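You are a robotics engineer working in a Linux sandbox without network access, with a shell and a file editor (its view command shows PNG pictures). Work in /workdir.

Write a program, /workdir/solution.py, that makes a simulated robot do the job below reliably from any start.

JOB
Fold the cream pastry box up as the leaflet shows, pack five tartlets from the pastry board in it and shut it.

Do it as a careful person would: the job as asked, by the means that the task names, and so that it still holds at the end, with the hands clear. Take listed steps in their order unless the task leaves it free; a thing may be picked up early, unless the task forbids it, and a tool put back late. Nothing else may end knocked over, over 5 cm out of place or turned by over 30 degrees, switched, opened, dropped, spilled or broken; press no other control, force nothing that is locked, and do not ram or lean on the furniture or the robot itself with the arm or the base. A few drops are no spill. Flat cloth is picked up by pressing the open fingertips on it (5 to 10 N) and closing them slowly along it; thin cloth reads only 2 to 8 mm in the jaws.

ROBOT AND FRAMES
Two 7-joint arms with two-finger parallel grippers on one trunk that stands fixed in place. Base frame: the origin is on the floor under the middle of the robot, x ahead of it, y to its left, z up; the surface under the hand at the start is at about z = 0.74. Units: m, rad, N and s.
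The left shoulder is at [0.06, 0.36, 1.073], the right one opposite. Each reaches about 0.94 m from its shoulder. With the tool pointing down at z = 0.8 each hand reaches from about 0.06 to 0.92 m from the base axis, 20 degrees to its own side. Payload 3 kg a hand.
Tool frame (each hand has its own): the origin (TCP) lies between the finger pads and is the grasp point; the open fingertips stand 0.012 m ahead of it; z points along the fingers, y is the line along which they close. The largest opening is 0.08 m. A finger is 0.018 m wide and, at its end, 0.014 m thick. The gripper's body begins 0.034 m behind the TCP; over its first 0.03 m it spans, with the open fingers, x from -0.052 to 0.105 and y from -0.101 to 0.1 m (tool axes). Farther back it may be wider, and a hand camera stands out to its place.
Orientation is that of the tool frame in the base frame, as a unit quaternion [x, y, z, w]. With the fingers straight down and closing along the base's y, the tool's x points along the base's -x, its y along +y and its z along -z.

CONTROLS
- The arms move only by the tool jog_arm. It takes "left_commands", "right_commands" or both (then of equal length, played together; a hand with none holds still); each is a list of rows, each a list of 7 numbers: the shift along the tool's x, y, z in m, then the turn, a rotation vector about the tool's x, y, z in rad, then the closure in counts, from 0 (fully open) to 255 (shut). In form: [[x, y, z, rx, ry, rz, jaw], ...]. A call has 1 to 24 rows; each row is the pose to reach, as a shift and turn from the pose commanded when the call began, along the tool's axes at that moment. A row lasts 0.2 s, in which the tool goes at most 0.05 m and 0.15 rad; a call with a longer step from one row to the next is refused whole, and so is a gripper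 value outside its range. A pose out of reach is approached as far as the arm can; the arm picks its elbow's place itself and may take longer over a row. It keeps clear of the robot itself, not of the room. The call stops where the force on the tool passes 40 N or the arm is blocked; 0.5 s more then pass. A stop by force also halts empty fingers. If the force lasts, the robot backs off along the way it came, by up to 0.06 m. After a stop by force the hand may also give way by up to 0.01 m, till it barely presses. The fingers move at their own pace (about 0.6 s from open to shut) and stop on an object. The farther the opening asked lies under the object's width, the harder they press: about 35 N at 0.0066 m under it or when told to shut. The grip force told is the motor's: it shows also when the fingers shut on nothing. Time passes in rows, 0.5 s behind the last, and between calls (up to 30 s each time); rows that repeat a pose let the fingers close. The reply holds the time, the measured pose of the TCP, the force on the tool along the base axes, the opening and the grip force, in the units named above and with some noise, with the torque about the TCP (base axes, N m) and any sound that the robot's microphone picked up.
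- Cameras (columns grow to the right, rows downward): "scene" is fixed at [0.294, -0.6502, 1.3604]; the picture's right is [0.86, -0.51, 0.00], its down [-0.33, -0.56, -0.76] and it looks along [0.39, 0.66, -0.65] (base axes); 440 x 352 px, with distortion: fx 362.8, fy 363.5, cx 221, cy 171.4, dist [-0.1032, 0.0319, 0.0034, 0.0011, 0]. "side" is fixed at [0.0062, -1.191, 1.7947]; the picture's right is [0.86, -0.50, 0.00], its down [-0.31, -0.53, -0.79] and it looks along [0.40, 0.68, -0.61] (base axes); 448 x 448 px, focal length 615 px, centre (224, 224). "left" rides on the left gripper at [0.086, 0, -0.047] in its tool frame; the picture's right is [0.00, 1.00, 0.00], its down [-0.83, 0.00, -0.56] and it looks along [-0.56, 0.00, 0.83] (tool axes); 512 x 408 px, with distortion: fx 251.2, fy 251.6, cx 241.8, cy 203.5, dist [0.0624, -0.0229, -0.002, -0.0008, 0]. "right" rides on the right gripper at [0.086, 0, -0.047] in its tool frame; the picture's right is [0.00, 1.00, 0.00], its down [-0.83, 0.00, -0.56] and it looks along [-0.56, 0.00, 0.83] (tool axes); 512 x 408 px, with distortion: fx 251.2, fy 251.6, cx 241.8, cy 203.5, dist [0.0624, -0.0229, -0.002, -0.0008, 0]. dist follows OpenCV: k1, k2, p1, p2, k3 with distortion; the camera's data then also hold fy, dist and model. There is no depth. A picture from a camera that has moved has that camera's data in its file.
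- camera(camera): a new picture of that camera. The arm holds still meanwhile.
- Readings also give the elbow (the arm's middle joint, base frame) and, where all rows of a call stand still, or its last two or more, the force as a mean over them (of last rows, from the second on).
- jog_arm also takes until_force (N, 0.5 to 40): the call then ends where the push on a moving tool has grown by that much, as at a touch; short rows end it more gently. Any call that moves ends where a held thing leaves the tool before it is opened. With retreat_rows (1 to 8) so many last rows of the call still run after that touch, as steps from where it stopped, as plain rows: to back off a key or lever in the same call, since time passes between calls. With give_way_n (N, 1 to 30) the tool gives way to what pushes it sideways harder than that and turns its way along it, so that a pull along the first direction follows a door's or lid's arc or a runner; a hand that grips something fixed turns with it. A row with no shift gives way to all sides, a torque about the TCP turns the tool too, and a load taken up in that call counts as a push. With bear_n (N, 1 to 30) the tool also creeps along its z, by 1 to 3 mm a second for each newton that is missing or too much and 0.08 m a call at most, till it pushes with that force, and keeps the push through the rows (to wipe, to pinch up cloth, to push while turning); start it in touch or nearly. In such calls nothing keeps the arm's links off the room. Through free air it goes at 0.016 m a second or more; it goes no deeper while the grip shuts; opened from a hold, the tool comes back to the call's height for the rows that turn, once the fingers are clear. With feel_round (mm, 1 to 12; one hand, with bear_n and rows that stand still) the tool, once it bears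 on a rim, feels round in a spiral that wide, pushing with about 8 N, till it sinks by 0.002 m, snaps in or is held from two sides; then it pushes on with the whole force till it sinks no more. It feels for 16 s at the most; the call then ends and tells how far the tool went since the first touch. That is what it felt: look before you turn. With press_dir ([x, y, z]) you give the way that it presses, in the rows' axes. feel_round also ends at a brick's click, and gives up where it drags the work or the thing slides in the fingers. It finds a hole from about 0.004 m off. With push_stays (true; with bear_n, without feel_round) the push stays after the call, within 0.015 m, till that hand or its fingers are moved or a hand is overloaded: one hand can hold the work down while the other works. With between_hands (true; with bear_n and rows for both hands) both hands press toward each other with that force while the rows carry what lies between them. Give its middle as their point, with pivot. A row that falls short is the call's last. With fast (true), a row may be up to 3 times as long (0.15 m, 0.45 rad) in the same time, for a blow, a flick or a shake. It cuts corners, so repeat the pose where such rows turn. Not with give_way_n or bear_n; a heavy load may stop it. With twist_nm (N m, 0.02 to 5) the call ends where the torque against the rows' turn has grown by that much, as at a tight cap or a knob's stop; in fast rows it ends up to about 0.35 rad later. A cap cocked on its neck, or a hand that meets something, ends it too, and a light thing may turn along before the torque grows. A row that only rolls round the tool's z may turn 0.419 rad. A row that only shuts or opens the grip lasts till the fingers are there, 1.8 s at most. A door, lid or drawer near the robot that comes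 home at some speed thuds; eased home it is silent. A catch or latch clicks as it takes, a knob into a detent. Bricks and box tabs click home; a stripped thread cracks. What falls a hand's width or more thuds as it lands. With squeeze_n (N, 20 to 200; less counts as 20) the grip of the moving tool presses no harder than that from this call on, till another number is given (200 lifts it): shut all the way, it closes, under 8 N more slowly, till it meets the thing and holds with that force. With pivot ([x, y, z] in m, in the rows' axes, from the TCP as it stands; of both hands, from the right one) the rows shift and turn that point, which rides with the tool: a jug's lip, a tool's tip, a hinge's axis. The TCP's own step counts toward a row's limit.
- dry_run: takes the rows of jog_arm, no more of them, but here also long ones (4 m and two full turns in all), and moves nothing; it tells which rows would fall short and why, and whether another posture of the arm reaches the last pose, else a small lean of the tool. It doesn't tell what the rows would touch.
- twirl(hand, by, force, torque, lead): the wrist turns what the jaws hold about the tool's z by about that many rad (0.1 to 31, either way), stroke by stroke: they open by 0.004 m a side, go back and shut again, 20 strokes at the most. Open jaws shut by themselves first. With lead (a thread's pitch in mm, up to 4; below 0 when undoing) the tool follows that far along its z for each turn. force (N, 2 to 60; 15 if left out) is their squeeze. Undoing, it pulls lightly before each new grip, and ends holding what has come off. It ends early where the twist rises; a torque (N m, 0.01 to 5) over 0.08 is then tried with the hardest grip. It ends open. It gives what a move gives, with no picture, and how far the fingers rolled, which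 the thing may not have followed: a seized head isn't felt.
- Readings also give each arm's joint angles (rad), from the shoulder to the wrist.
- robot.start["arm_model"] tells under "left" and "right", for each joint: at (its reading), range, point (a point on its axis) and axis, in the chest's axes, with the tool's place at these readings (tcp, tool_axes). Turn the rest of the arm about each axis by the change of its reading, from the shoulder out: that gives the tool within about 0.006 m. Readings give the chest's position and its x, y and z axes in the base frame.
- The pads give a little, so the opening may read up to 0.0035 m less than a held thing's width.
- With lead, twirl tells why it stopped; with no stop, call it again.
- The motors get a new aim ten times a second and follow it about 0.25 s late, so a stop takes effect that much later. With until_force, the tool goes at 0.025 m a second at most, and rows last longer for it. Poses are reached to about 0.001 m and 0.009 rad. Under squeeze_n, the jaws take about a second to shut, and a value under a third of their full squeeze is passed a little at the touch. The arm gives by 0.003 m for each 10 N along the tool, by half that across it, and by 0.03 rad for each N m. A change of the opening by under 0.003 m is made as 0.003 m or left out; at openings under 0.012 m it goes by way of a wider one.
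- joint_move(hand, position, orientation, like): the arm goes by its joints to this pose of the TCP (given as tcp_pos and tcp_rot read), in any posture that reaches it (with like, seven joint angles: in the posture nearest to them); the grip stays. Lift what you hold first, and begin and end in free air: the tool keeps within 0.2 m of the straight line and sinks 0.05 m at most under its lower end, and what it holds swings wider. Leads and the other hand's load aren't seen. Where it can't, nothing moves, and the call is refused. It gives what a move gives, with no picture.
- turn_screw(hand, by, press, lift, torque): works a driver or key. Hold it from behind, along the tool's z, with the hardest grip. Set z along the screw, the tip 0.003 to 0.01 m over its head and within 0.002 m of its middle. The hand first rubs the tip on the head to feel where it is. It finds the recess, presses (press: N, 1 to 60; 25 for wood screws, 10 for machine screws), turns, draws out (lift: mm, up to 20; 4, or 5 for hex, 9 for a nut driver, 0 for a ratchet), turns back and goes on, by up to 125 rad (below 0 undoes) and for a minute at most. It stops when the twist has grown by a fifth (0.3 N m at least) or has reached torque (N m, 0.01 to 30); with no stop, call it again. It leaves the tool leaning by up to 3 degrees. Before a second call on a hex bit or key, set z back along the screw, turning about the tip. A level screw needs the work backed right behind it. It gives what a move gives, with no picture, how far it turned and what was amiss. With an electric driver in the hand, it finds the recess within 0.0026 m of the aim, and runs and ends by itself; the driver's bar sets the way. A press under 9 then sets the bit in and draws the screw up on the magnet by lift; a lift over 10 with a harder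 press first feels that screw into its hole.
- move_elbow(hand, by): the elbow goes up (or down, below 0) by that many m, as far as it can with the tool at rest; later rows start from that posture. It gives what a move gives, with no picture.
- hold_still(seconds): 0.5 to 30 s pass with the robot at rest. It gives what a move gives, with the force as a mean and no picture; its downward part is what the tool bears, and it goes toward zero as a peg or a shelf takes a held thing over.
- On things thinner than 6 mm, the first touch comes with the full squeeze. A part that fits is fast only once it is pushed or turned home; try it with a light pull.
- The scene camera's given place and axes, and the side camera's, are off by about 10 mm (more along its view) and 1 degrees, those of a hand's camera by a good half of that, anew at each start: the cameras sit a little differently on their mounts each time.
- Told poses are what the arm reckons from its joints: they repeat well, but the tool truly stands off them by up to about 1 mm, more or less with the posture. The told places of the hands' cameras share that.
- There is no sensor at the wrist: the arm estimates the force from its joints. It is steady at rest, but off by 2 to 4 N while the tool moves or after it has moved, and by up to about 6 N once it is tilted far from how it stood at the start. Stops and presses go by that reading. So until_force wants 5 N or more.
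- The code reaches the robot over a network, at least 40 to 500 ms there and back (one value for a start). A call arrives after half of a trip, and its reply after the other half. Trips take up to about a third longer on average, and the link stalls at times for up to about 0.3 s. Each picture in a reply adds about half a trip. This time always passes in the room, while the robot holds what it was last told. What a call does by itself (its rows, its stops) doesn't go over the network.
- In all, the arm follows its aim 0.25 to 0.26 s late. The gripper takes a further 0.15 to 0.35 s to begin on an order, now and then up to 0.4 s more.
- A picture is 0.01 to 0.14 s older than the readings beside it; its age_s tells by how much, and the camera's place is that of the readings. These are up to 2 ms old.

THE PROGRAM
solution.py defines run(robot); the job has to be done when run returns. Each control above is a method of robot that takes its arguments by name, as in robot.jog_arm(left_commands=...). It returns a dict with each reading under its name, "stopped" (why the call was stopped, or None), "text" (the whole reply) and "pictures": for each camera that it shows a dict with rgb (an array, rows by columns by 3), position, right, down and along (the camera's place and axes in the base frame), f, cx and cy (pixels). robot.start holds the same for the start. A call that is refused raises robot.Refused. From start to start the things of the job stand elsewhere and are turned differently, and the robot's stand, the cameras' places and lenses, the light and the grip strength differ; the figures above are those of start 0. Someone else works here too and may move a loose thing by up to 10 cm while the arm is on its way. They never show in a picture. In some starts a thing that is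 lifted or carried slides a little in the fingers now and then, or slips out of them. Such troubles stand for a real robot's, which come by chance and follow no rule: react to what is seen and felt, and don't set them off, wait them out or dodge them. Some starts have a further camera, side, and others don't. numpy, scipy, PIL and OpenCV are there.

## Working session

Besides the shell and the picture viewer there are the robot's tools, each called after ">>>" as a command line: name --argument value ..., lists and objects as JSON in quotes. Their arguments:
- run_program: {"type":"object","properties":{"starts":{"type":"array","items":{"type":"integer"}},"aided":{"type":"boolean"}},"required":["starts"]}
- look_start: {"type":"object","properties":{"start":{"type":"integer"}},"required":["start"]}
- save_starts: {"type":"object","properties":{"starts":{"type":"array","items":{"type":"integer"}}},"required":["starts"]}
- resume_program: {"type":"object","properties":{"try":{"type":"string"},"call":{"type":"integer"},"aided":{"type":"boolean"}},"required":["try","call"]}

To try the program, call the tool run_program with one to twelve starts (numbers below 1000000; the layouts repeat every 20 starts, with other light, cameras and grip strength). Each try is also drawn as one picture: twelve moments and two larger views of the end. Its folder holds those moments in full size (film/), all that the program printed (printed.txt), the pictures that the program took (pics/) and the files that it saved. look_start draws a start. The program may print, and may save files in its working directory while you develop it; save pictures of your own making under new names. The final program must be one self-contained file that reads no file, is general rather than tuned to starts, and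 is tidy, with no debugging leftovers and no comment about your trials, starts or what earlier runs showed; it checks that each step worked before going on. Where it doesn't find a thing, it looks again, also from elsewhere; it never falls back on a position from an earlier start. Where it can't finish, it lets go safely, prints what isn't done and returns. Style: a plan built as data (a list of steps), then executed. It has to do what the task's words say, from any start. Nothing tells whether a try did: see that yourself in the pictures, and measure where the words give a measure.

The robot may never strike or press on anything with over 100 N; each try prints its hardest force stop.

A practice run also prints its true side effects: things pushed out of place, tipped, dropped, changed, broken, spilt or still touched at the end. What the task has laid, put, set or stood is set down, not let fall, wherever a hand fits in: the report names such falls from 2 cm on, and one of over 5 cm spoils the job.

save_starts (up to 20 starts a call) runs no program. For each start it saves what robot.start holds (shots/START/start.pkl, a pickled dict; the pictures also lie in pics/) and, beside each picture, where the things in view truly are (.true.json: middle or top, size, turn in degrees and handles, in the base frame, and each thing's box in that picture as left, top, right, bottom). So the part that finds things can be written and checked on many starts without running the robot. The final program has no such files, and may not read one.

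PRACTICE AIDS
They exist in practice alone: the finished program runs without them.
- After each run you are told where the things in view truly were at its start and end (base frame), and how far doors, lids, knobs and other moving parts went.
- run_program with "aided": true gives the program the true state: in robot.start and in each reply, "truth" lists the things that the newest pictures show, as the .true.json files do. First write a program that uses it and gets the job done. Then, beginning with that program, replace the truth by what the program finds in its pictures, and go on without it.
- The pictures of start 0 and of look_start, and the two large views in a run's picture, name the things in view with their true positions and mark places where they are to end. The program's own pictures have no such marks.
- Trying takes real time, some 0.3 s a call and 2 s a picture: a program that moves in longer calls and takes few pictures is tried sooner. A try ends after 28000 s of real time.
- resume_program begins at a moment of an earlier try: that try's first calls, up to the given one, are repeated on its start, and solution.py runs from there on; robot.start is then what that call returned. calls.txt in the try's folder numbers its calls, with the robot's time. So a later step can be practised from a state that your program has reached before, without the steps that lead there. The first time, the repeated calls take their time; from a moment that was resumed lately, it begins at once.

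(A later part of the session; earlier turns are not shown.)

```bash
cd /workdir; ls; ls runs | tail -5; ls runs/056_start26 | head -30; wc -l src/*.py dev.py; grep -E '^==|^--|^!!|look d=|tartlets' runs/056_start26/log.txt | head -200
```

```text
cfg.py
clr.py
d1.py
dev.py
e.py
e2.py
e3.py
e4.py
e5.py
e6.py
e7.py
e8.py
f.sh
g.sh
joints.txt
kin.py
lib0.py
mk.py
mk2.py
mt.py
ops.py
pics
runs
shots
show.sh
sim.py
solution.py
src
start0
state.txt
t1.py
tk.py
tmp
tools.py
v1.py
v2.py
v3.py
v4.py
v5.py
vt.py
x.py
055_start26
055_start29
055_start31
055_start36
056_start26
calls.txt
film
film.png
joints.txt
log.txt
looks.txt
pics
printed.txt
solution.py
state.txt
views.txt
   61 src/a_base.py
  120 src/b_box.py
  321 src/c_see.py
   66 src/d_table.py
  112 src/e_arms.py
  654 src/f_job.py
   40 src/g_plan.py
  122 dev.py
 1496 total
== 0 find the blank and the pastry board (after call 0)
-- 0 ok attempts=1 
== 1 feel the height of the table (after call 5)
  look d=(3.4 0.6 -0.5) s=0.96/323
-- 1 ok attempts=1 
== 2 lay the blank square (after call 11)
  look d=(3.5 1.3 -0.5) s=0.96/326
  look d=(3.5 0.6 -0.5) s=0.95/322
  look d=(2.8 0.7 -0.5) s=0.99/335
  look d=(3.2 1.4 -0.5) s=0.97/328
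  look d=(2.4 1.4 -0.6) s=1.00/334
  look d=(2.6 0.6 -0.5) s=0.81/277
  look d=(2.9 1.7 -0.6) s=0.88/297
  look d=(2.6 1.5 -0.5) s=0.78/263
-- 2 ok attempts=1 
== 3 calibrate the hand cameras (after call 56)
  look d=(2.6 1.1 -0.5) s=0.78/265
-- 3 ok attempts=1 
== 4 set the blank in its place (after call 74)
  look d=(-0.4 0.1 0.1) s=0.83/280
-- 4 ok attempts=1 
== 5 raise the near side (after call 76)
  look d=(-0.3 -0.3 -0.0) s=0.82/172
  look d=(-0.2 -0.4 0.2) s=0.86/528 NS=113/39
-- 5 ok attempts=1 NS=39
== 6 raise the far side (after call 89)
  look d=(-0.1 -0.4 0.1) s=0.81/152 NS=47/39
  look d=(-0.1 -0.0 0.1) s=0.77/505 FS=37/40
-- 6 ok attempts=1 FS=40
== 7 fold the far side up (after call 107)
  look d=(0.3 0.0 0.2) s=0.79/214 NS=47/39 FS=35/40
  look d=(-0.4 -0.6 0.1) s=0.74/491 FS=79/79
-- 7 ok attempts=1 FS=79
== 8 fold the near side up (after call 119)
  look d=(-0.6 0.1 0.1) s=0.74/214 NS=43/39
  look d=(-0.3 -0.4 0.1) s=0.80/564 NS=80/79
-- 8 ok attempts=1 NS=79
== 9 fold the near back ear in (after call 131)
  look d=(-0.5 0.2 0.2) s=0.74/238
  look d=(-0.0 -0.3 0.1) s=0.82/602 NBE=91/90
-- 9 ok attempts=1 NBE=90
== 10 fold the far back ear in (after call 146)
  look d=(-0.3 -0.1 0.1) s=0.74/238
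  look d=(-0.2 -0.5 0.1) s=0.83/614 FBE=92/92
-- 10 ok attempts=1 FBE=92
== 11 fold the near front ear in (after call 161)
  look d=(-0.7 -0.3 0.2) s=0.88/266
  look d=(-0.2 -0.7 0.0) s=0.82/596 NFE=90/90
-- 11 ok attempts=1 NFE=90
== 12 fold the far front ear in (after call 176)
  look d=(-0.1 -0.6 0.3) s=0.82/245
  look d=(-0.4 -0.6 0.0) s=0.83/598 FFE=91/90
-- 12 ok attempts=1 FFE=90
== 13 raise the front wall and roll the inner wall over (after call 191)
  look d=(0.0 -0.3 -0.1) s=0.74/181 FW=51/43
  look d=(-0.5 0.3 0.0) s=0.69/478 FS=83/90 FW=87/90 WT=80/80 IW=108/99
-- 13 ok attempts=1 FW=90 WT=80 IW=99
== 14 press the tabs into their slots (after call 229)
  look d=(-0.1 0.0 0.1) s=0.73/518 FFE=83/90 FW=90/89 WT=96/86 IW=94/93
-- 14 ok attempts=1 FW=89 WT=86 IW=93
== 15 move the tray within reach (after call 235)
  look d=(-0.2 0.2 0.1) s=0.80/493 FW=89/89 WT=81/86
-- 15 ok attempts=1 FW=89
== 16 crease the back wall and the lid (after call 243)
  look d=(-0.2 -0.3 0.5) s=0.77/572 NFE=84/90 WT=94/86 BW=5/5 lid=5/5
-- 16 ok attempts=1 BW=5 lid=5
== 17 fold the far wing in (after call 259)
  look d=(0.1 0.4 -0.2) s=0.77/585 NFE=83/90 WT=95/86 FW=90/91
-- 17 ok attempts=1 FW=91
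== 18 fold the near wing in (after call 269)
  look d=(-0.5 -0.4 0.3) s=0.75/547 NFE=84/90 WT=93/86 NW=91/91
-- 18 ok attempts=1 NW=91
== 19 fold the flap in (after call 279)
  look d=(-0.6 0.1 0.4) s=0.76/588 FFE=84/90 WT=94/86 flap=48/48
-- 19 ok attempts=1 flap=48
== 20 move the tray wholly onto the table (after call 289)
  look d=(-0.3 -0.4 0.2) s=0.76/596 FW=90/89 WT=94/86
-- 20 ok attempts=1 FW=89
== 21 pack tartlet 1 (after call 297)
  look d=(-0.1 -0.6 0.0) s=0.87/250
  tartlets in [] out 0 of 5 err
  tartlets in [] out 5 of 5 err [0 1 0] [ 0 -1  0] [ 2 -1  0] [0 1 0] [ 1 -1  0]
  tartlets in [] out 4 of 5 err [ 1 -2  0] [ 1 -1  0] [ 1 -2  0] [ 2 -2  0]
  look d=(0.3 -0.9 0.1) s=0.80/256 NFE=95/90
  look d=(0.2 -0.3 0.1) s=0.85/246
  tartlets in [[42, 39]] out 0 of 5 err [ 1 -1  0]
-- 21 ok attempts=1 
== 22 pack tartlet 2 (after call 313)
  tartlets in [] out 4 of 5 err [0 1 0] [ 0 -1  0] [0 0 0] [ 1 -1  0]
  tartlets in [] out 4 of 5 err [ 1 -1  0] [ 1 -1  0] [ 2 -2  0] [ 1 -4  0]
  look d=(-0.1 -0.8 -0.3) s=0.77/249 WT=81/86
  look d=(-0.1 -1.1 0.0) s=0.84/241
  tartlets in [[-42, 40], [42, 40]] out 0 of 5 err [ 0 -1  0] [ 1 -1  0]
-- 22 ok attempts=1 
== 23 pack tartlet 3 (after call 327)
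  tartlets in [[-44, 42]] out 3 of 5 err [ 2 -2  0] [0 1 0] [ 0 -1  0] [0 1 0]
  tartlets in [] out 2 of 5 err [0 0 0] [1 0 0]
  look d=(0.1 -0.5 -0.1) s=0.79/298 NFE=101/90
  look d=(0.4 -0.7 0.1) s=0.86/246
  tartlets in [[-43, 40], [41, 39], [41, -28]] out 0 of 5 err [0 0 0] [1 0 0] [ 0 -5  0]
-- 23 ok attempts=1 
== 24 pack tartlet 4 (after call 341)
  tartlets in [[-44, 40]] out 2 of 5 err [ 2 -1  0] [0 1 0] [ 0 -1  0]
  tartlets in [] out 2 of 5 err [ 1 -1  0] [ 1 -2  0]
!! pack tartlet 4: the tartlet slipped from the fingers
  look d=(0.3 -0.8 0.1) s=0.86/246 flap=40/48
  tartlets in [[-42, 40], [42, 39], [41, -29]] out 0 of 5 err [0 0 0] [1 0 0] [ 0 -4  0]
  tartlets in [[42, 41], [-45, 40]] out 2 of 5 err [ 0 -2  0] [2 0 0] [-1  0  0] [-1  0  0]
  tartlets in [] out 2 of 5 err [ 1 -2  0] [0 0 0]
  look d=(-0.4 -0.3 -0.1) s=0.75/293 FFE=101/90
  look d=(0.0 -1.0 0.0) s=0.83/239 flap=40/48
  tartlets in [[-43, 40], [42, 39], [-42, -28]] out 0 of 5 err [0 0 0] [1 0 0] [ 0 -4  0]
!! pack tartlet 4: the tartlet is not in the box
  look d=(0.2 -0.8 0.0) s=0.85/244
  tartlets in [[-42, 40], [42, 39], [-42, -30], [41, -30]] out 0 of 5 err [ 0 -1  0] [ 1 -1  0] [-1 -3  0] [ 0 -3  0]
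-- 24 ok attempts=3 
== 25 pack tartlet 5 (after call 375)
  tartlets in [[-44, 42]] out 1 of 5 err [ 2 -3  0] [1 1 0]
  tartlets in [] out 1 of 5 err [1 0 0]
  look d=(-0.2 -0.0 -0.1) s=0.77/268
  look d=(0.2 -0.8 0.1) s=0.84/242
  tartlets in [[-43, 40], [42, 40], [0, 3], [-42, -30]] out 0 of 5 err [0 0 0] [ 1 -1  0] [0 0 0] [ 0 -2  0]
!! pack tartlet 5: the tartlet is not in the box
  look d=(0.5 -1.1 0.1) s=0.85/244
  tartlets in [[-43, 40], [42, 40], [0, 4]] out 0 of 5 err [ 0 -1  0] [ 0 -1  0] [-1 -1  0]
  tartlets in [[-46, 43], [44, 42], [0, 6]] out 0 of 5 err [ 3 -3  0] [-2 -3  0] [-1 -2  0]
!! pack tartlet 5: no tartlet is to be seen
  look d=(0.6 -0.7 0.2) s=0.84/242 flap=53/48
  tartlets in [[-43, 40], [42, 39], [0, 4], [-42, -31]] out 0 of 5 err [ 0 -1  0] [ 0 -1  0] [-1 -1  0] [-1 -2  0]
  tartlets in [[-44, 44], [0, 11]] out 0 of 5 err [ 1 -5  0] [ 0 -8  0]
!! pack tartlet 5: no tartlet is to be seen
  look d=(0.2 -1.4 0.1) s=0.85/244
  tartlets in [[-43, 40], [42, 40], [0, 4], [-43, -30], [41, -30]] out 0 of 5 err [0 0 0] [ 1 -1  0] [0 0 0] [ 0 -2  0] [ 0 -2  0]
-- 25 ok attempts=4 
== 26 shut the lid (after call 411)
  look d=(-11.0 58.0 0.2) s=0.46/89 NS=78/90 FS=81/90 NFE=102/90 FBE=85/89 FW=82/89 WT=99/86 BW=99/87 lid=66/88 NW=99/91 FW=103/88
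  look d=(-2.0 -0.1 0.6) s=0.59/168 FFE=85/90 FBE=98/89 WT=92/86 BW=87/52 lid=91/55 flap=48/36 NW=97/88
!! shut the lid: the back wall rests at 52 degrees, the lid rests at 55 degrees
  look d=(-0.8 -0.5 0.5) s=0.72/241 FFE=96/90 FBE=81/89 WT=97/86 BW=50/52 lid=56/55
!! shut the lid: stopped in row 11 (right hand): the force on the tool passed its limit at 49 N (the readings are from after the stop); the commanded pose is now the measured one
  look d=(-1.6 -1.1 0.4) s=0.66/233 NFE=85/90 NBE=83/89 WT=96/86 BW=50/52 lid=6/55
!! shut the lid: stopped in row 11 (right hand): the force on the tool passed its limit at 47 N (the readings are from after the stop); the commanded pose is now the measured one
  look d=(-1.7 -0.7 0.2) s=0.68/244 NFE=84/90 FFE=85/90 NBE=83/89 FBE=85/92 WT=97/86 BW=50/52 lid=64/55 NW=93/87
!! shut the lid: stopped in row 11 (right hand): the force on the tool passed its limit at 48 N (the readings are from after the stop); the commanded pose is now the measured one
-- 26 FAILED attempts=4 BW=52 lid=55
!! Not done: shut the lid
```

```bash
cd /workdir; cat src/a_base.py src/b_box.py src/g_plan.py
```

```text
"""Folds a pastry box from its flat blank, packs five tartlets in it and shuts it.

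Lengths are in mm and angles in degrees. PLAN, at the end, lists the steps; after each one the
hand cameras measure where the box stands and at what angles its creases rest.
"""
from collections import namedtuple

import cv2
import numpy as np
from scipy.spatial.transform import Rotation

X, Y, Z = np.eye(3)
HANDS = ('left', 'right')
TIP = 12.0  # the fingertips stand this far ahead of the TCP
PAD = 8.5  # half a finger's width

Pose = namedtuple('Pose', 'at axes gap')


class Failed(Exception):
    """A step went wrong; it may be tried again."""


def sin(angle):
    return np.sin(np.radians(angle))


def cos(angle):
    return np.cos(np.radians(angle))


def wrap(angle):
    return (angle + 180) % 360 - 180


def norm(vector):
    return float(np.linalg.norm(vector))


def heading(angle):
    return np.array([cos(angle), sin(angle), 0])


def bearing(vector):
    return np.degrees(np.arctan2(vector[1], vector[0]))


def turn(axis, angle):
    """Rotation matrix about a unit axis."""
    cross = np.array([[0, -axis[2], axis[1]], [axis[2], 0, -axis[0]], [-axis[1], axis[0], 0]])
    return np.eye(3) + sin(angle) * cross + (1 - cos(angle)) * cross @ cross


def leaning(side, lean):
    """Axes of a tool that points down, its camera toward side and its body leaned that way."""
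    x, z = side * cos(lean) - Z * sin(lean), -Z * cos(lean) - side * sin(lean)
    return np.column_stack([x, np.cross(z, x), z])


def shifted(pose, shift):
    return pose._replace(at=pose.at + shift)
# ---------------------------------------------------------------------------
# The box: its die-cut outline and where its panels are at given fold angles
# ---------------------------------------------------------------------------
# Box frame: origin on the table under the middle of the base, +y toward the lid.
# 'near' and 'far' panels lie at +x and -x. Outlines start with their crease.

CARD = 3.0


def symmetric(half):
    """Outline that is mirrored about x = 0."""
    return [(-half[0][0], half[0][1])] + half + [(-x, y) for x, y in half[:0:-1]]


def both_sides(name, parent, axis, outline):
    return {f'{side} {name}': (parent.format(side), (axis[0], axis[1] * s, 0), [(s * x, y) for x, y in outline])
            for side, s in (('near', 1), ('far', -1))}


PANELS = {  # name: (parent, crease axis, outline)
    'base': (None, None, symmetric([(96.5, -74), (96.5, 74)])),
    **both_sides('side', 'base', (0, -1), [(96.5, -71), (96.5, 71), (144.5, 71), (144.5, -71)]),
    **both_sides('front ear', '{} side', (-1, 0),
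                 [(100.3, -71), (142.6, -71), (142.6, -112), (132, -130.7), (100.3, -130.7)]),
    **both_sides('back ear', '{} side', (1, 0), [(100, 71), (142.6, 71), (142.6, 107), (132, 126.5), (100, 126.5)]),
    'front wall': ('base', (-1, 0, 0), symmetric([(96.5, -74), (96.5, -122)])),
    'wall top': ('front wall', (-1, 0, 0), symmetric([(94.5, -122), (94.5, -129)])),
    'inner wall': ('wall top', (-1, 0, 0), symmetric([(94.5, -129), (90.5, -175)])),
    **both_sides('tab', 'inner wall', (-1, 0), [(36, -175), (71, -175), (71, -178), (36, -178)]),
    'back wall': ('base', (1, 0, 0), symmetric([(96.5, 74), (96.5, 122)])),
    'lid': ('back wall', (1, 0, 0), symmetric([(92, 122), (92, 260)])),
    'flap': ('lid', (1, 0, 0), symmetric([(87, 260), (75.7, 300)])),
    **both_sides('wing', 'lid', (0, -1), [(92, 127), (92, 253), (132, 239), (132, 172), (117.5, 145.7), (105.4, 133.3)]),
}
NAMES = list(PANELS)
CREASES = [name for name in NAMES[1:] if 'tab' not in name]


class Box:
    """Place on the table and fold angles of the box."""

    def __init__(self, x, y, yaw, table, folds=None):
        self.x, self.y, self.yaw, self.table = x, y, yaw, table
        self.folds = dict(folds or dict.fromkeys(NAMES[1:], 0.0))

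    def copy(self):
        return Box(self.x, self.y, self.yaw, self.table, self.folds)

    def add(self, key, amount):
        if key in self.folds:
            self.folds[key] += amount
        else:
            setattr(self, key, getattr(self, key) + amount)

    @property
    def origin(self):
        return np.array([self.x, self.y, self.table])

    @property
    def axes(self):
        return turn(Z, self.yaw)

    def world(self, point):
        return self.origin + self.axes @ point

    def local(self, point):
        return (point - self.origin) @ self.axes

    def panels(self):
        """Turn and shift that carry each panel from the flat blank to its place."""
        placed = {'base': (self.axes, self.origin + Z * CARD / 2)}
        for name, (parent, axis, outline) in list(PANELS.items())[1:]:
            (rot, shift), fold, hinge = placed[parent], turn(axis, self.folds[name]), np.array([*outline[0], 0])
            placed[name] = rot @ fold, shift + rot @ (hinge - fold @ hinge)
        return np.array([r for r, _ in placed.values()]), np.array([t for _, t in placed.values()])

    def pose(self, point, side, gap=80, lean=0, across=X, tilt=0, pad=0):
        """A hand with its camera toward side, its jaws along across and the lowest point of its tips at point.

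        The point lies midway between the fingers, or with pad = 1 or -1 on the pad toward or against across.
        tilt rolls the hand so that the finger toward across rises.
        """
        roll = turn(np.cross(across, Z), tilt)
        axes = roll @ leaning(side, lean)
        tcp = np.array(point, float) - roll @ across * pad * gap / 2 - axes[:, 2] * TIP + Z * PAD * abs(sin(lean))
        return Pose(self.world(tcp), self.axes @ axes, gap)

    def corner(self, point, side, gap=80, lean=0):
        """A hand leaned toward side, with the corner of its tips that leads away from side at point."""
        return self.pose(point + side * PAD * cos(lean) - Z * 2 * PAD * sin(lean), side, gap, lean)

    def turned(self, pose, point, axis, angle):
        rot, point = turn(self.axes @ axis, angle), self.world(point)
        return Pose(point + rot @ (pose.at - point), rot @ pose.axes, pose.gap)


def on_panel(reach, angle):
    """Distance from the crease and height of a point on the outer face of a panel that is raised by angle."""
    return reach * cos(angle) + CARD / 2 * sin(angle), CARD / 2 * (1 - cos(angle)) + reach * sin(angle)


def on_inner_wall(top, inner, reach):
    """y and z of a point on the inner wall's outer face, with the front wall upright."""
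    point = np.array([-74, 49.5]) + 7 * np.array([sin(top), cos(top)])
    angle = top + inner
    return point + reach * np.array([sin(angle), cos(angle)]) + CARD / 2 * np.array([-cos(angle), sin(angle)])


def on_lid(back, lid, reach, off=CARD / 2):
    """A point on the lid's outer face, with the back wall's and the lid's creases at these angles."""
    angle = back + lid
    return (74 * Y + CARD / 2 * Z + 48 * (Y * cos(back) + Z * sin(back))
            + reach * (Y * cos(angle) + Z * sin(angle)) + off * (Y * sin(angle) - Z * cos(angle)))


def on_flap(lid, flap, reach):
    """A point on the flap's outer face, with the back wall upright."""
    angle = lid + flap
    return on_lid(90, lid, 138, 0) + reach * (Z * cos(angle) - Y * sin(angle)) + CARD / 2 * (
        Y * cos(angle) + Z * sin(angle))


# rests: the angles between which these creases must rest once the hands are off.
Step = namedtuple('Step', 'name action arguments rests tries', defaults=((), {}, 4))
DOUBLE_WALL = {'front wall': (82, 98), 'wall top': (55, 115), 'inner wall': (65, 120)}

PLAN = [
    Step('find the blank and the pastry board', Job.survey),
    Step('feel the height of the table', Job.feel_table),
    Step('lay the blank square', Job.lay_square),
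    Step('calibrate the hand cameras', Job.calibrate),
    Step('set the blank in its place', Job.lay_square),
    *[Step(f'raise the {which} side', Job.raise_side, (which,), {f'{which} side': (20, 60)}, 7)
      for which in ('near', 'far')],
    *[Step(f'fold the {which} side up', Job.fold_side, (which,), {f'{which} side': (68, 92)})
      for which in ('far', 'near')],
    *[Step(f'fold the {which} {end} ear in', Job.fold_ear, (which, end, angle), {f'{which} {end} ear': (80, 100)})
      for end, angle in (('back', 154), ('front', 152)) for which in ('near', 'far')],
    Step('raise the front wall and roll the inner wall over', Job.fold_front, (), DOUBLE_WALL),
    Step('press the tabs into their slots', Job.press_tabs, (), DOUBLE_WALL),
    Step('move the tray within reach', Job.carry_tray, (68,), {'front wall': (82, 98)}),
    Step('crease the back wall and the lid', Job.crease_lid, (), {'back wall': (2, 14), 'lid': (2, 14)}),
    *[Step(f'fold the {which} wing in', Job.fold_wing, (which,), {f'{which} wing': (82, 100)})
      for which in ('far', 'near')],
    Step('fold the flap in', Job.fold_flap, (), {'flap': (38, 68)}),
    Step('move the tray wholly onto the table', Job.carry_tray, (115,), {'front wall': (82, 98)}),
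    *[Step(f'pack tartlet {count}', Job.pack, (count,), tries=6) for count in range(1, 6)],
    Step('shut the lid', Job.shut, (), {'back wall': (82, 98), 'lid': (83, 97)}),
]


def run(robot):
    job = Job(robot)
    for index, step in enumerate(PLAN):
        if not job.carry_out(step):
            print('Not done:', '; '.join(step.name for step in PLAN[index:]))
            break
    else:
        print('Done: the box is folded, packed and shut.')
    job.stand_clear()
```

```bash
cd /workdir; cat src/f_job.py | sed -n 1,330p
```

```text
# ---------------------------------------------------------------------------
# The job
# ---------------------------------------------------------------------------

SIGN = {'near': 1, 'far': -1, 'back': 1, 'front': -1}
CAMERA_SIDE = {'left': -Y, 'right': Y}  # in the box's frame: the left hand works from the front, the right from behind
SPOTS = [(42, 40, X), (-42, 40, X), (42, -33, X), (-42, -33, X), (0, 3, Y)]  # in the box: x, y, line of the jaws


class Job:
    """What the robot knows of the scene, and the actions that the plan is made of."""

    def __init__(self, robot):
        self.robot, self.arms = robot, Arms(robot)
        self.mounts = {hand: Mount() for hand in HANDS}
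        self.box = Box(640, -150, 180, 740)
        self.overview, self.edge, self.board = {}, None, None
        self.packed, self.carried = [], None
        self.attempt = 0

    # ----- looking and holding -----

    def move(self, **goals):
        self.arms.play(**{hand: self.arms.route(hand, goal, self.box.table + 120) for hand, goal in goals.items()})

    def parked(self, hand):
        place = (600, 200, 210) if hand == 'left' else (620, -420, 180)
        return Pose(place + Z * self.box.table, leaning(OUTWARD[hand], 0), 80)

    def watching(self, hand):
        """Where a hand's camera overlooks the box."""
        y = -110 if hand == 'left' else 215 if self.box.folds['front wall'] > 70 else 100
        return self.box.pose((0, y, 165), CAMERA_SIDE[hand])

    def picture(self, hand):
        return View(self.robot.camera(camera=hand)['pictures'][hand], self.mounts[hand], self.arms.balls(hand))

    def look(self, hands, changed=()):
        """Finds the box with these hands' cameras: from where they are, else from higher up and farther out."""
        for swing in (25, 90, 180):
            views = [self.picture(hand) for hand in hands]
            box = locate(views, self.box, changed, 110 + swing // 2, swing)
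            if shown(views, box):
                self.box = box
                return views
            self.move(**{hand: shifted(self.arms.aim[hand], 50 * Z + 20 * OUTWARD[hand]) for hand in hands})
        raise Failed('the box is not to be seen')

    def inspect(self, changed=()):
        self.move(**{hand: self.watching(hand) for hand in HANDS})
        self.look(HANDS, changed)

    def hold(self, hand, point, lean, press):
        """Pins the card to the table with both open fingertips, aiming press below its face."""
        side = CAMERA_SIDE[hand]
        self.move(**{hand: self.box.pose((*point, 9), side, lean=lean)})
        self.arms.via(hand, [self.box.pose((*point, CARD - press), side, lean=lean)], 3)

    def lift(self, hand):
        self.arms.via(hand, [shifted(self.arms.aim[hand], 22 * Z)], 8)

    def let_go(self):
        """After a mishap: the hands open, unless one carries a tartlet, and draw back along their fingers."""
        self.arms.wait(1)
        for distance in (0, 30, 40):
            paths = {}
            for hand in HANDS:
                self.arms.sync(hand)
                at, axes, gap = self.arms.aim[hand]
                away = -distance * axes[:, 2] * (at[2] < self.box.table + 250)
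                paths[hand] = self.arms.line(hand, [Pose(at + away, axes, max(gap, 24))] * 3, 8)
            try:
                self.arms.play(**paths)
            except Failed:
                self.arms.wait(1)
        for hand in HANDS:
            self.arms.sync(hand)

    # ----- getting ready -----

    def survey(self):
        """Finds the blank, the table's edge and the pastry board from high above."""
        right, left = ((-180, 200), (-320, 100), (-80, 330))[self.attempt % 3]
        self.move(right=gaze((460, right, 1190), 180, 22), left=gaze((480, left, 1170), 180, 24))
        self.overview = {hand: self.picture(hand) for hand in HANDS}
        self.box = locate([self.overview['right']], Box(640, right, 180, self.box.table), reach=240, swing=180)
        if not shown([self.overview['right']], self.box):
            raise Failed('the blank is not to be seen')
        self.measure_room()
        for hand in HANDS:
            self.arms.elbow_out(hand, self.parked(hand))

    def measure_room(self):
        self.edge = find_table_edge(self.overview['right'], self.box.table)
        tartlets = find_tartlets(self.overview['left'], self.box.table + BOARD[2])
        if len(tartlets) < 3:
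            raise Failed('the tartlets are not to be seen')
        self.board = find_board(self.overview['left'], np.mean(tartlets, 0), 50)

    def place_before_board(self, x, y, *zones):
        """The place (x, y), moved to the right till the board is out of these zones: (x from, x to, y up to)."""
        rim = np.concatenate([np.linspace(a, b, 30) for a, b in zip(self.board, np.roll(self.board, 1, 0))])
        limits = [point[1] - front for point in rim for low, high, front in zones if low < point[0] - x < high]
        return np.array([x, min([y, *limits]), self.box.table])

    def over_blank(self):
        self.move(right=self.box.pose((0, 110, 230), Y))
        self.look(['right'])

    def feel_table(self):
        """Measures the table's height by touching the blank."""
        self.over_blank()
        self.move(right=self.box.pose((0, 20, 25), Y))
        if not self.arms.touch('right', 45):
            raise Failed('no table is felt')
        self.arms.via('right', [shifted(self.arms.aim['right'], -2 * Z)])
        self.box.table = self.arms.measured('right').at[2] - TIP - CARD
        self.lift('right')

    def lay_square(self):
        """Slides the blank till its front faces the board and its near side overhangs the table's edge."""
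        x = np.clip(530, self.edge + 76, self.edge + 120)
        goal = self.place_before_board(x, -175, (-105, 105, 210), (-160, 160, 160))
        for _ in range(14):
            self.over_blank()
            angle, way = wrap(180 - self.box.yaw), goal - self.box.origin
            if abs(angle) > 15:
                way[0] = max(way[0], min(self.edge + 170 - self.box.x, 0))
            if norm(way) > (9 if abs(angle) < 3 else 35):
                self.drag(way * min(1, 160 / norm(way)))
            elif abs(angle) >= 3:
                self.swing(np.clip(angle, -32, 32))
            else:
                return
        raise Failed('the blank does not follow')

    def drag(self, way):
        self.hold('right', (-0.12 * way @ self.box.axes)[:2], 20, 4)
        self.arms.via('right', [shifted(self.arms.aim['right'], way / 0.85)], 6)
        self.lift('right')
        self.box.add('x', way[0])
        self.box.add('y', way[1])

    def swing(self, angle):
        """Turns the blank by pushing a wing's edge sideways; beyond the table the finger reaches lower."""
        box, out, pivot = self.box, X * np.sign(angle), np.array([0, -40, 0])

        def at(reach, height, angle=0):
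            point = out * reach + 215 * Y
            beyond = self.edge - box.world(pivot + turn(Z, angle) @ (point - pivot))[0]
            height -= np.interp(beyond, (22, 32), (0, 6))
            return box.turned(box.pose(point + height * Z, Y, 80, 4, out, -2.5, 1), pivot, Z, angle)

        self.move(right=at(148, 12))
        self.arms.via('right', [at(147, 1.3), at(132, 1.3)], 3)
        self.arms.play(right=[at(132, 1.3, a) for a in np.linspace(0, angle, int(abs(angle) / 2) + 2)])
        self.arms.via('right', [at(138, 1.3, angle), at(138, 25, angle)], 10)
        box.x, box.y, _ = box.world(pivot - turn(Z, angle) @ pivot)
        box.add('yaw', angle)

    def calibrate(self):
        """Learns how the hand cameras really sit, from views of the blank all round."""
        self.over_blank()
        sights = {'right': (((0, -150, 300), 270, 28), ((110, -60, 320), 345, 28), ((-90, -40, 320), 180, 24)),
                  'left': (((110, 190, 300), 45, 36), ((0, 200, 270), 90, 34), ((-110, 130, 320), 150, 32))}
        views = []
        for hand, eyes in sights.items():
            for eye, azimuth, pitch in eyes:
                self.move(**{hand: gaze(self.box.origin + eye, azimuth, pitch)})
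                views.append(self.picture(hand))
            self.move(**{hand: self.parked(hand)})
            self.arms.elbow_out(hand, self.parked(hand))
        if not adjust_mounts(views, self.box):
            for mount in self.mounts.values():
                mount.error[:] = 0
            raise Failed('the views of the blank disagree')
        self.measure_room()

    # ----- sides and ears -----

    def seat(self, at, out, reach, height, give):
        """Sets the right pad against a cut edge till the arm gives by so much. Returns its depth and idle error."""
        idle = self.arms.give('right') @ self.box.axes
        height, depth = height - idle[2], give + 1
        self.arms.via('right', [at(reach + 6, max(height, 0) + 3), at(reach + 5, height),
                                at(reach - depth, height - 1)], 3)
        for _ in range(3):
            missing = give - (self.arms.give('right') @ self.box.axes - idle) @ out
            if abs(missing) < 0.7:
                break
            depth += 1.4 * missing
            self.arms.via('right', [at(reach - depth, height - 1)], 3)
        return depth, idle

    def on_side(self, out, y, lean, tilt=-2.5):
        """Poses of the right hand's outer pad, by distance from a side's crease and height."""
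        box = self.box
        return lambda reach, height: box.pose(out * (96.5 + reach) + y * Y + height * Z, Y, 80, lean, out, tilt, 1)

    def pin_for_side(self, out):
        """The left hand pins the base and is braced against the push from out."""
        self.hold('left', (-6, -40), 22, 12)
        self.arms.via('left', [shifted(self.arms.aim['left'], self.box.axes @ out * 7)], 4)
        self.look(['right'])

    def crack(self, out, give=4.3, top=25):
        """Lifts a side that lies flat on the table by the friction of a pad on its cut edge."""
        at = self.on_side(out, 22, 3)
        self.move(right=at(56, 8))
        depth, idle = self.seat(at, out, 48, (-1.2, -2, 0.8)[self.attempt % 3], give)
        self.arms.via('right', [at(48 * cos(a) - depth - min(1, a / 10), 48 * sin(a) - idle[2])
                                for a in np.linspace(0, top, 7)[1:]])
        held = (self.arms.give('right') @ self.box.axes - idle) @ out > 1.2
        if held:
            self.arms.wait(2)
        self.arms.via('right', [at(54, 48 * sin(top) - 8), at(56, 8)], 10)
        return held

    def raise_side(self, which):
        """Lifts a side by its cut edge, far enough for a finger to get behind it."""
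        out, rest = X * SIGN[which], self.box.folds[f'{which} side']
        self.pin_for_side(out)
        overhangs = self.box.world(out * 144.5)[0] < self.edge - 9 and rest < 5
        at = self.on_side(out, 22, 10, -12 if overhangs else -2.5)
        if overhangs or rest >= 5:
            self.move(right=at(56, 8))
        elif self.crack(out):
            rest = 8
            self.arms.via('right', [at(56, 8)])
        else:
            raise Failed('the pad slid off the edge')
        height = -6 if overhangs else max(2.5, 48 * sin(rest) - 7)
        depth, idle = self.seat(at, out, 48 * cos(rest), height, 4)
        self.arms.via('right', [at(48 * cos(a) - depth * np.clip((60 - a) / 35, 0.25, 1),
                                   height + 48 * (sin(a) - sin(rest)) - idle[2]) for a in np.linspace(rest, 72, 9)[1:]])
        self.arms.wait(3)
        away = shifted(self.arms.aim['right'], self.box.axes @ out * 30)
        self.arms.via('right', [away, shifted(away, 30 * Z), self.watching('right')], 20)
        self.lift('left')

    def fold_side(self, which, end=139):
        """Folds a side well past upright, since it springs back."""
        out = X * SIGN[which]
        self.hold('left', (0, -108), 18, 10)
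        self.look(['right'])
        at, start = self.on_side(out, -20, 20), min(self.box.folds[f'{which} side'] - 3, 60)
        arc = [at(48 * cos(a) + 1.5 - max(0, 60 - a) / 10, 48 * sin(a) - 9) if a <= 90 else at(*on_panel(39, a))
               for a in np.linspace(start, end, int((end - start) / 6))]
        self.move(right=at(52, 48 * sin(start) + 4))
        self.arms.via('right', [at(51, 48 * sin(start) - 11)] + arc, 8)
        self.arms.wait(6)
        self.arms.via('right', [at(39 * cos(end) + 8, 39 * sin(end) + 10), at(4, 50), at(22, 62)], 12)
        self.move(right=self.watching('right'))
        self.lift('left')

    def fold_ear(self, which, end_of_box, end):
        """The outer finger sweeps an ear round; then the jaws press it toward its side wall."""
        hand, holder = ('right', 'left') if end_of_box == 'back' else HANDS
        out, side = X * SIGN[which], Y * SIGN[end_of_box]
        lean = 8 if (hand, which) == ('left', 'far') else 0
        self.hold(holder, *(((0, -108), 18, 10) if holder == 'left' else ((0, 110), 15, 7)))
        self.look([hand])
        box = self.box

        def at(x, y, gap=60, pad=1, height=18):
            return box.pose(out * x + side * y + Z * height, side, gap, lean, out, 0, pad)

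        def face(angle, reach):
            return np.array([98 - reach * sin(angle) + 1.5 * cos(angle), 79.7 + reach * cos(angle) + 1.5 * sin(angle)])

        def sweep(angle):
            return at(*face(angle, 42 + angle / 15)) if angle <= 90 else at(*face(angle, 34) - (14, 0))

        def press(angle, room):
            x, y = face(angle, np.interp(angle, (90, 135), (32, 41))) + (min(1.5, room / 4 - 1.5), 0)
            return at(x, y, 98 - x + room, -1)

        end += 2 * self.attempt
        self.move(**{hand: at(114, 121.7, height=40)})
        self.arms.via(hand, [at(114, 121.7)] + [sweep(a) for a in (*range(0, 121, 15), 132)], 9)
        self.arms.wait(1.5)
        self.arms.via(hand, [at(52, 85), at(45, 112), at(66, 122, 54, -1), at(66, 100, 54, -1)], 25)
        self.arms.via(hand, [press(*v) for v in ((90, 22), (105, 20), (120, 17), (135, 12), (145, 6), (end, 0),
                                                 (end, 0))], 9)
        self.arms.wait(6)
        self.arms.via(hand, [press(*v) for v in ((145, 8), (130, 14), (110, 20), (90, 22), (78, 22))]
                      + [shifted(press(78, 22), 55 * Z)], 15)
        self.move(**{hand: self.watching(hand)})
        self.lift(holder)

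    # ----- the double front wall -----

    def fold_front(self):
        """The right hand holds the far side; the left raises the front wall and rolls the inner wall over it."""
        held, start = self.box.copy(), np.clip(self.box.folds['far side'], 70, 90)

        def grip(angle, up=0, gap=0, reach=27):
            point = (up ** 2 / 386 - 96.5 - reach * cos(angle), 45, 1.5 + reach * sin(angle) + up)
            return held.pose(point, Y, gap, 20, -X, angle - 90)

        self.move(right=grip(start, 0, 44, 70))
        self.arms.via('right', [grip(start, 0, gap) for gap in (44, 30, 20, 12, 0, 0, 0)], 15)
        self.raise_front(grip, start)
        shift = min(70, -110 - held.y)
        held.add('y', shift)
        self.box.add('y', shift)
        self.arms.play(right=self.arms.line('right', [grip(74)], 12),
                       left=self.arms.line('left', [self.box.pose((0, -150, 150), -Y)], 20))
        self.look(['left'], ['front wall'])
        if self.box.folds['front wall'] < 25:
            raise Failed('the front wall stayed down')
        self.roll_inner_wall(grip)
        self.arms.via('right', [grip(90, 0, 30)] * 3 + [grip(90, 0, 30, 80)], 20)

    def raise_front(self, grip, start):
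        """Tips the box sideways to get the left fingers under the front flap, which they then swing up."""
        def at(y, z):
            return self.box.corner((-62, y, z), -Y, 12, 22)

        self.arms.play(right=[grip(start + (90 - start) * k, 50 * k) for k in np.arange(1, 7) / 6],
                       left=self.arms.route('left', at(-188, 60), self.box.table + 120))
        self.arms.via('left', [at(-186, 26), at(-170.5, 26)], 10)
        shares = np.arange(1, 9) / 8
        self.arms.play(right=[grip(90 - 16 * k, 50 * (1 - k)) for k in shares],
                       left=[at(-170.5 + 13 * k ** 1.6, 26 + 4 * k) for k in shares])
        self.arms.via('left', [at(-74 - (89 - a / 18) * cos(a) - 1.5 * sin(a), 1.5 + (89 - a / 18) * sin(a))
                               for a in (24, 28, 32, 36, 42, 48, 56, 64, 72, 80, 86)], 12)
        self.arms.wait(3)
```

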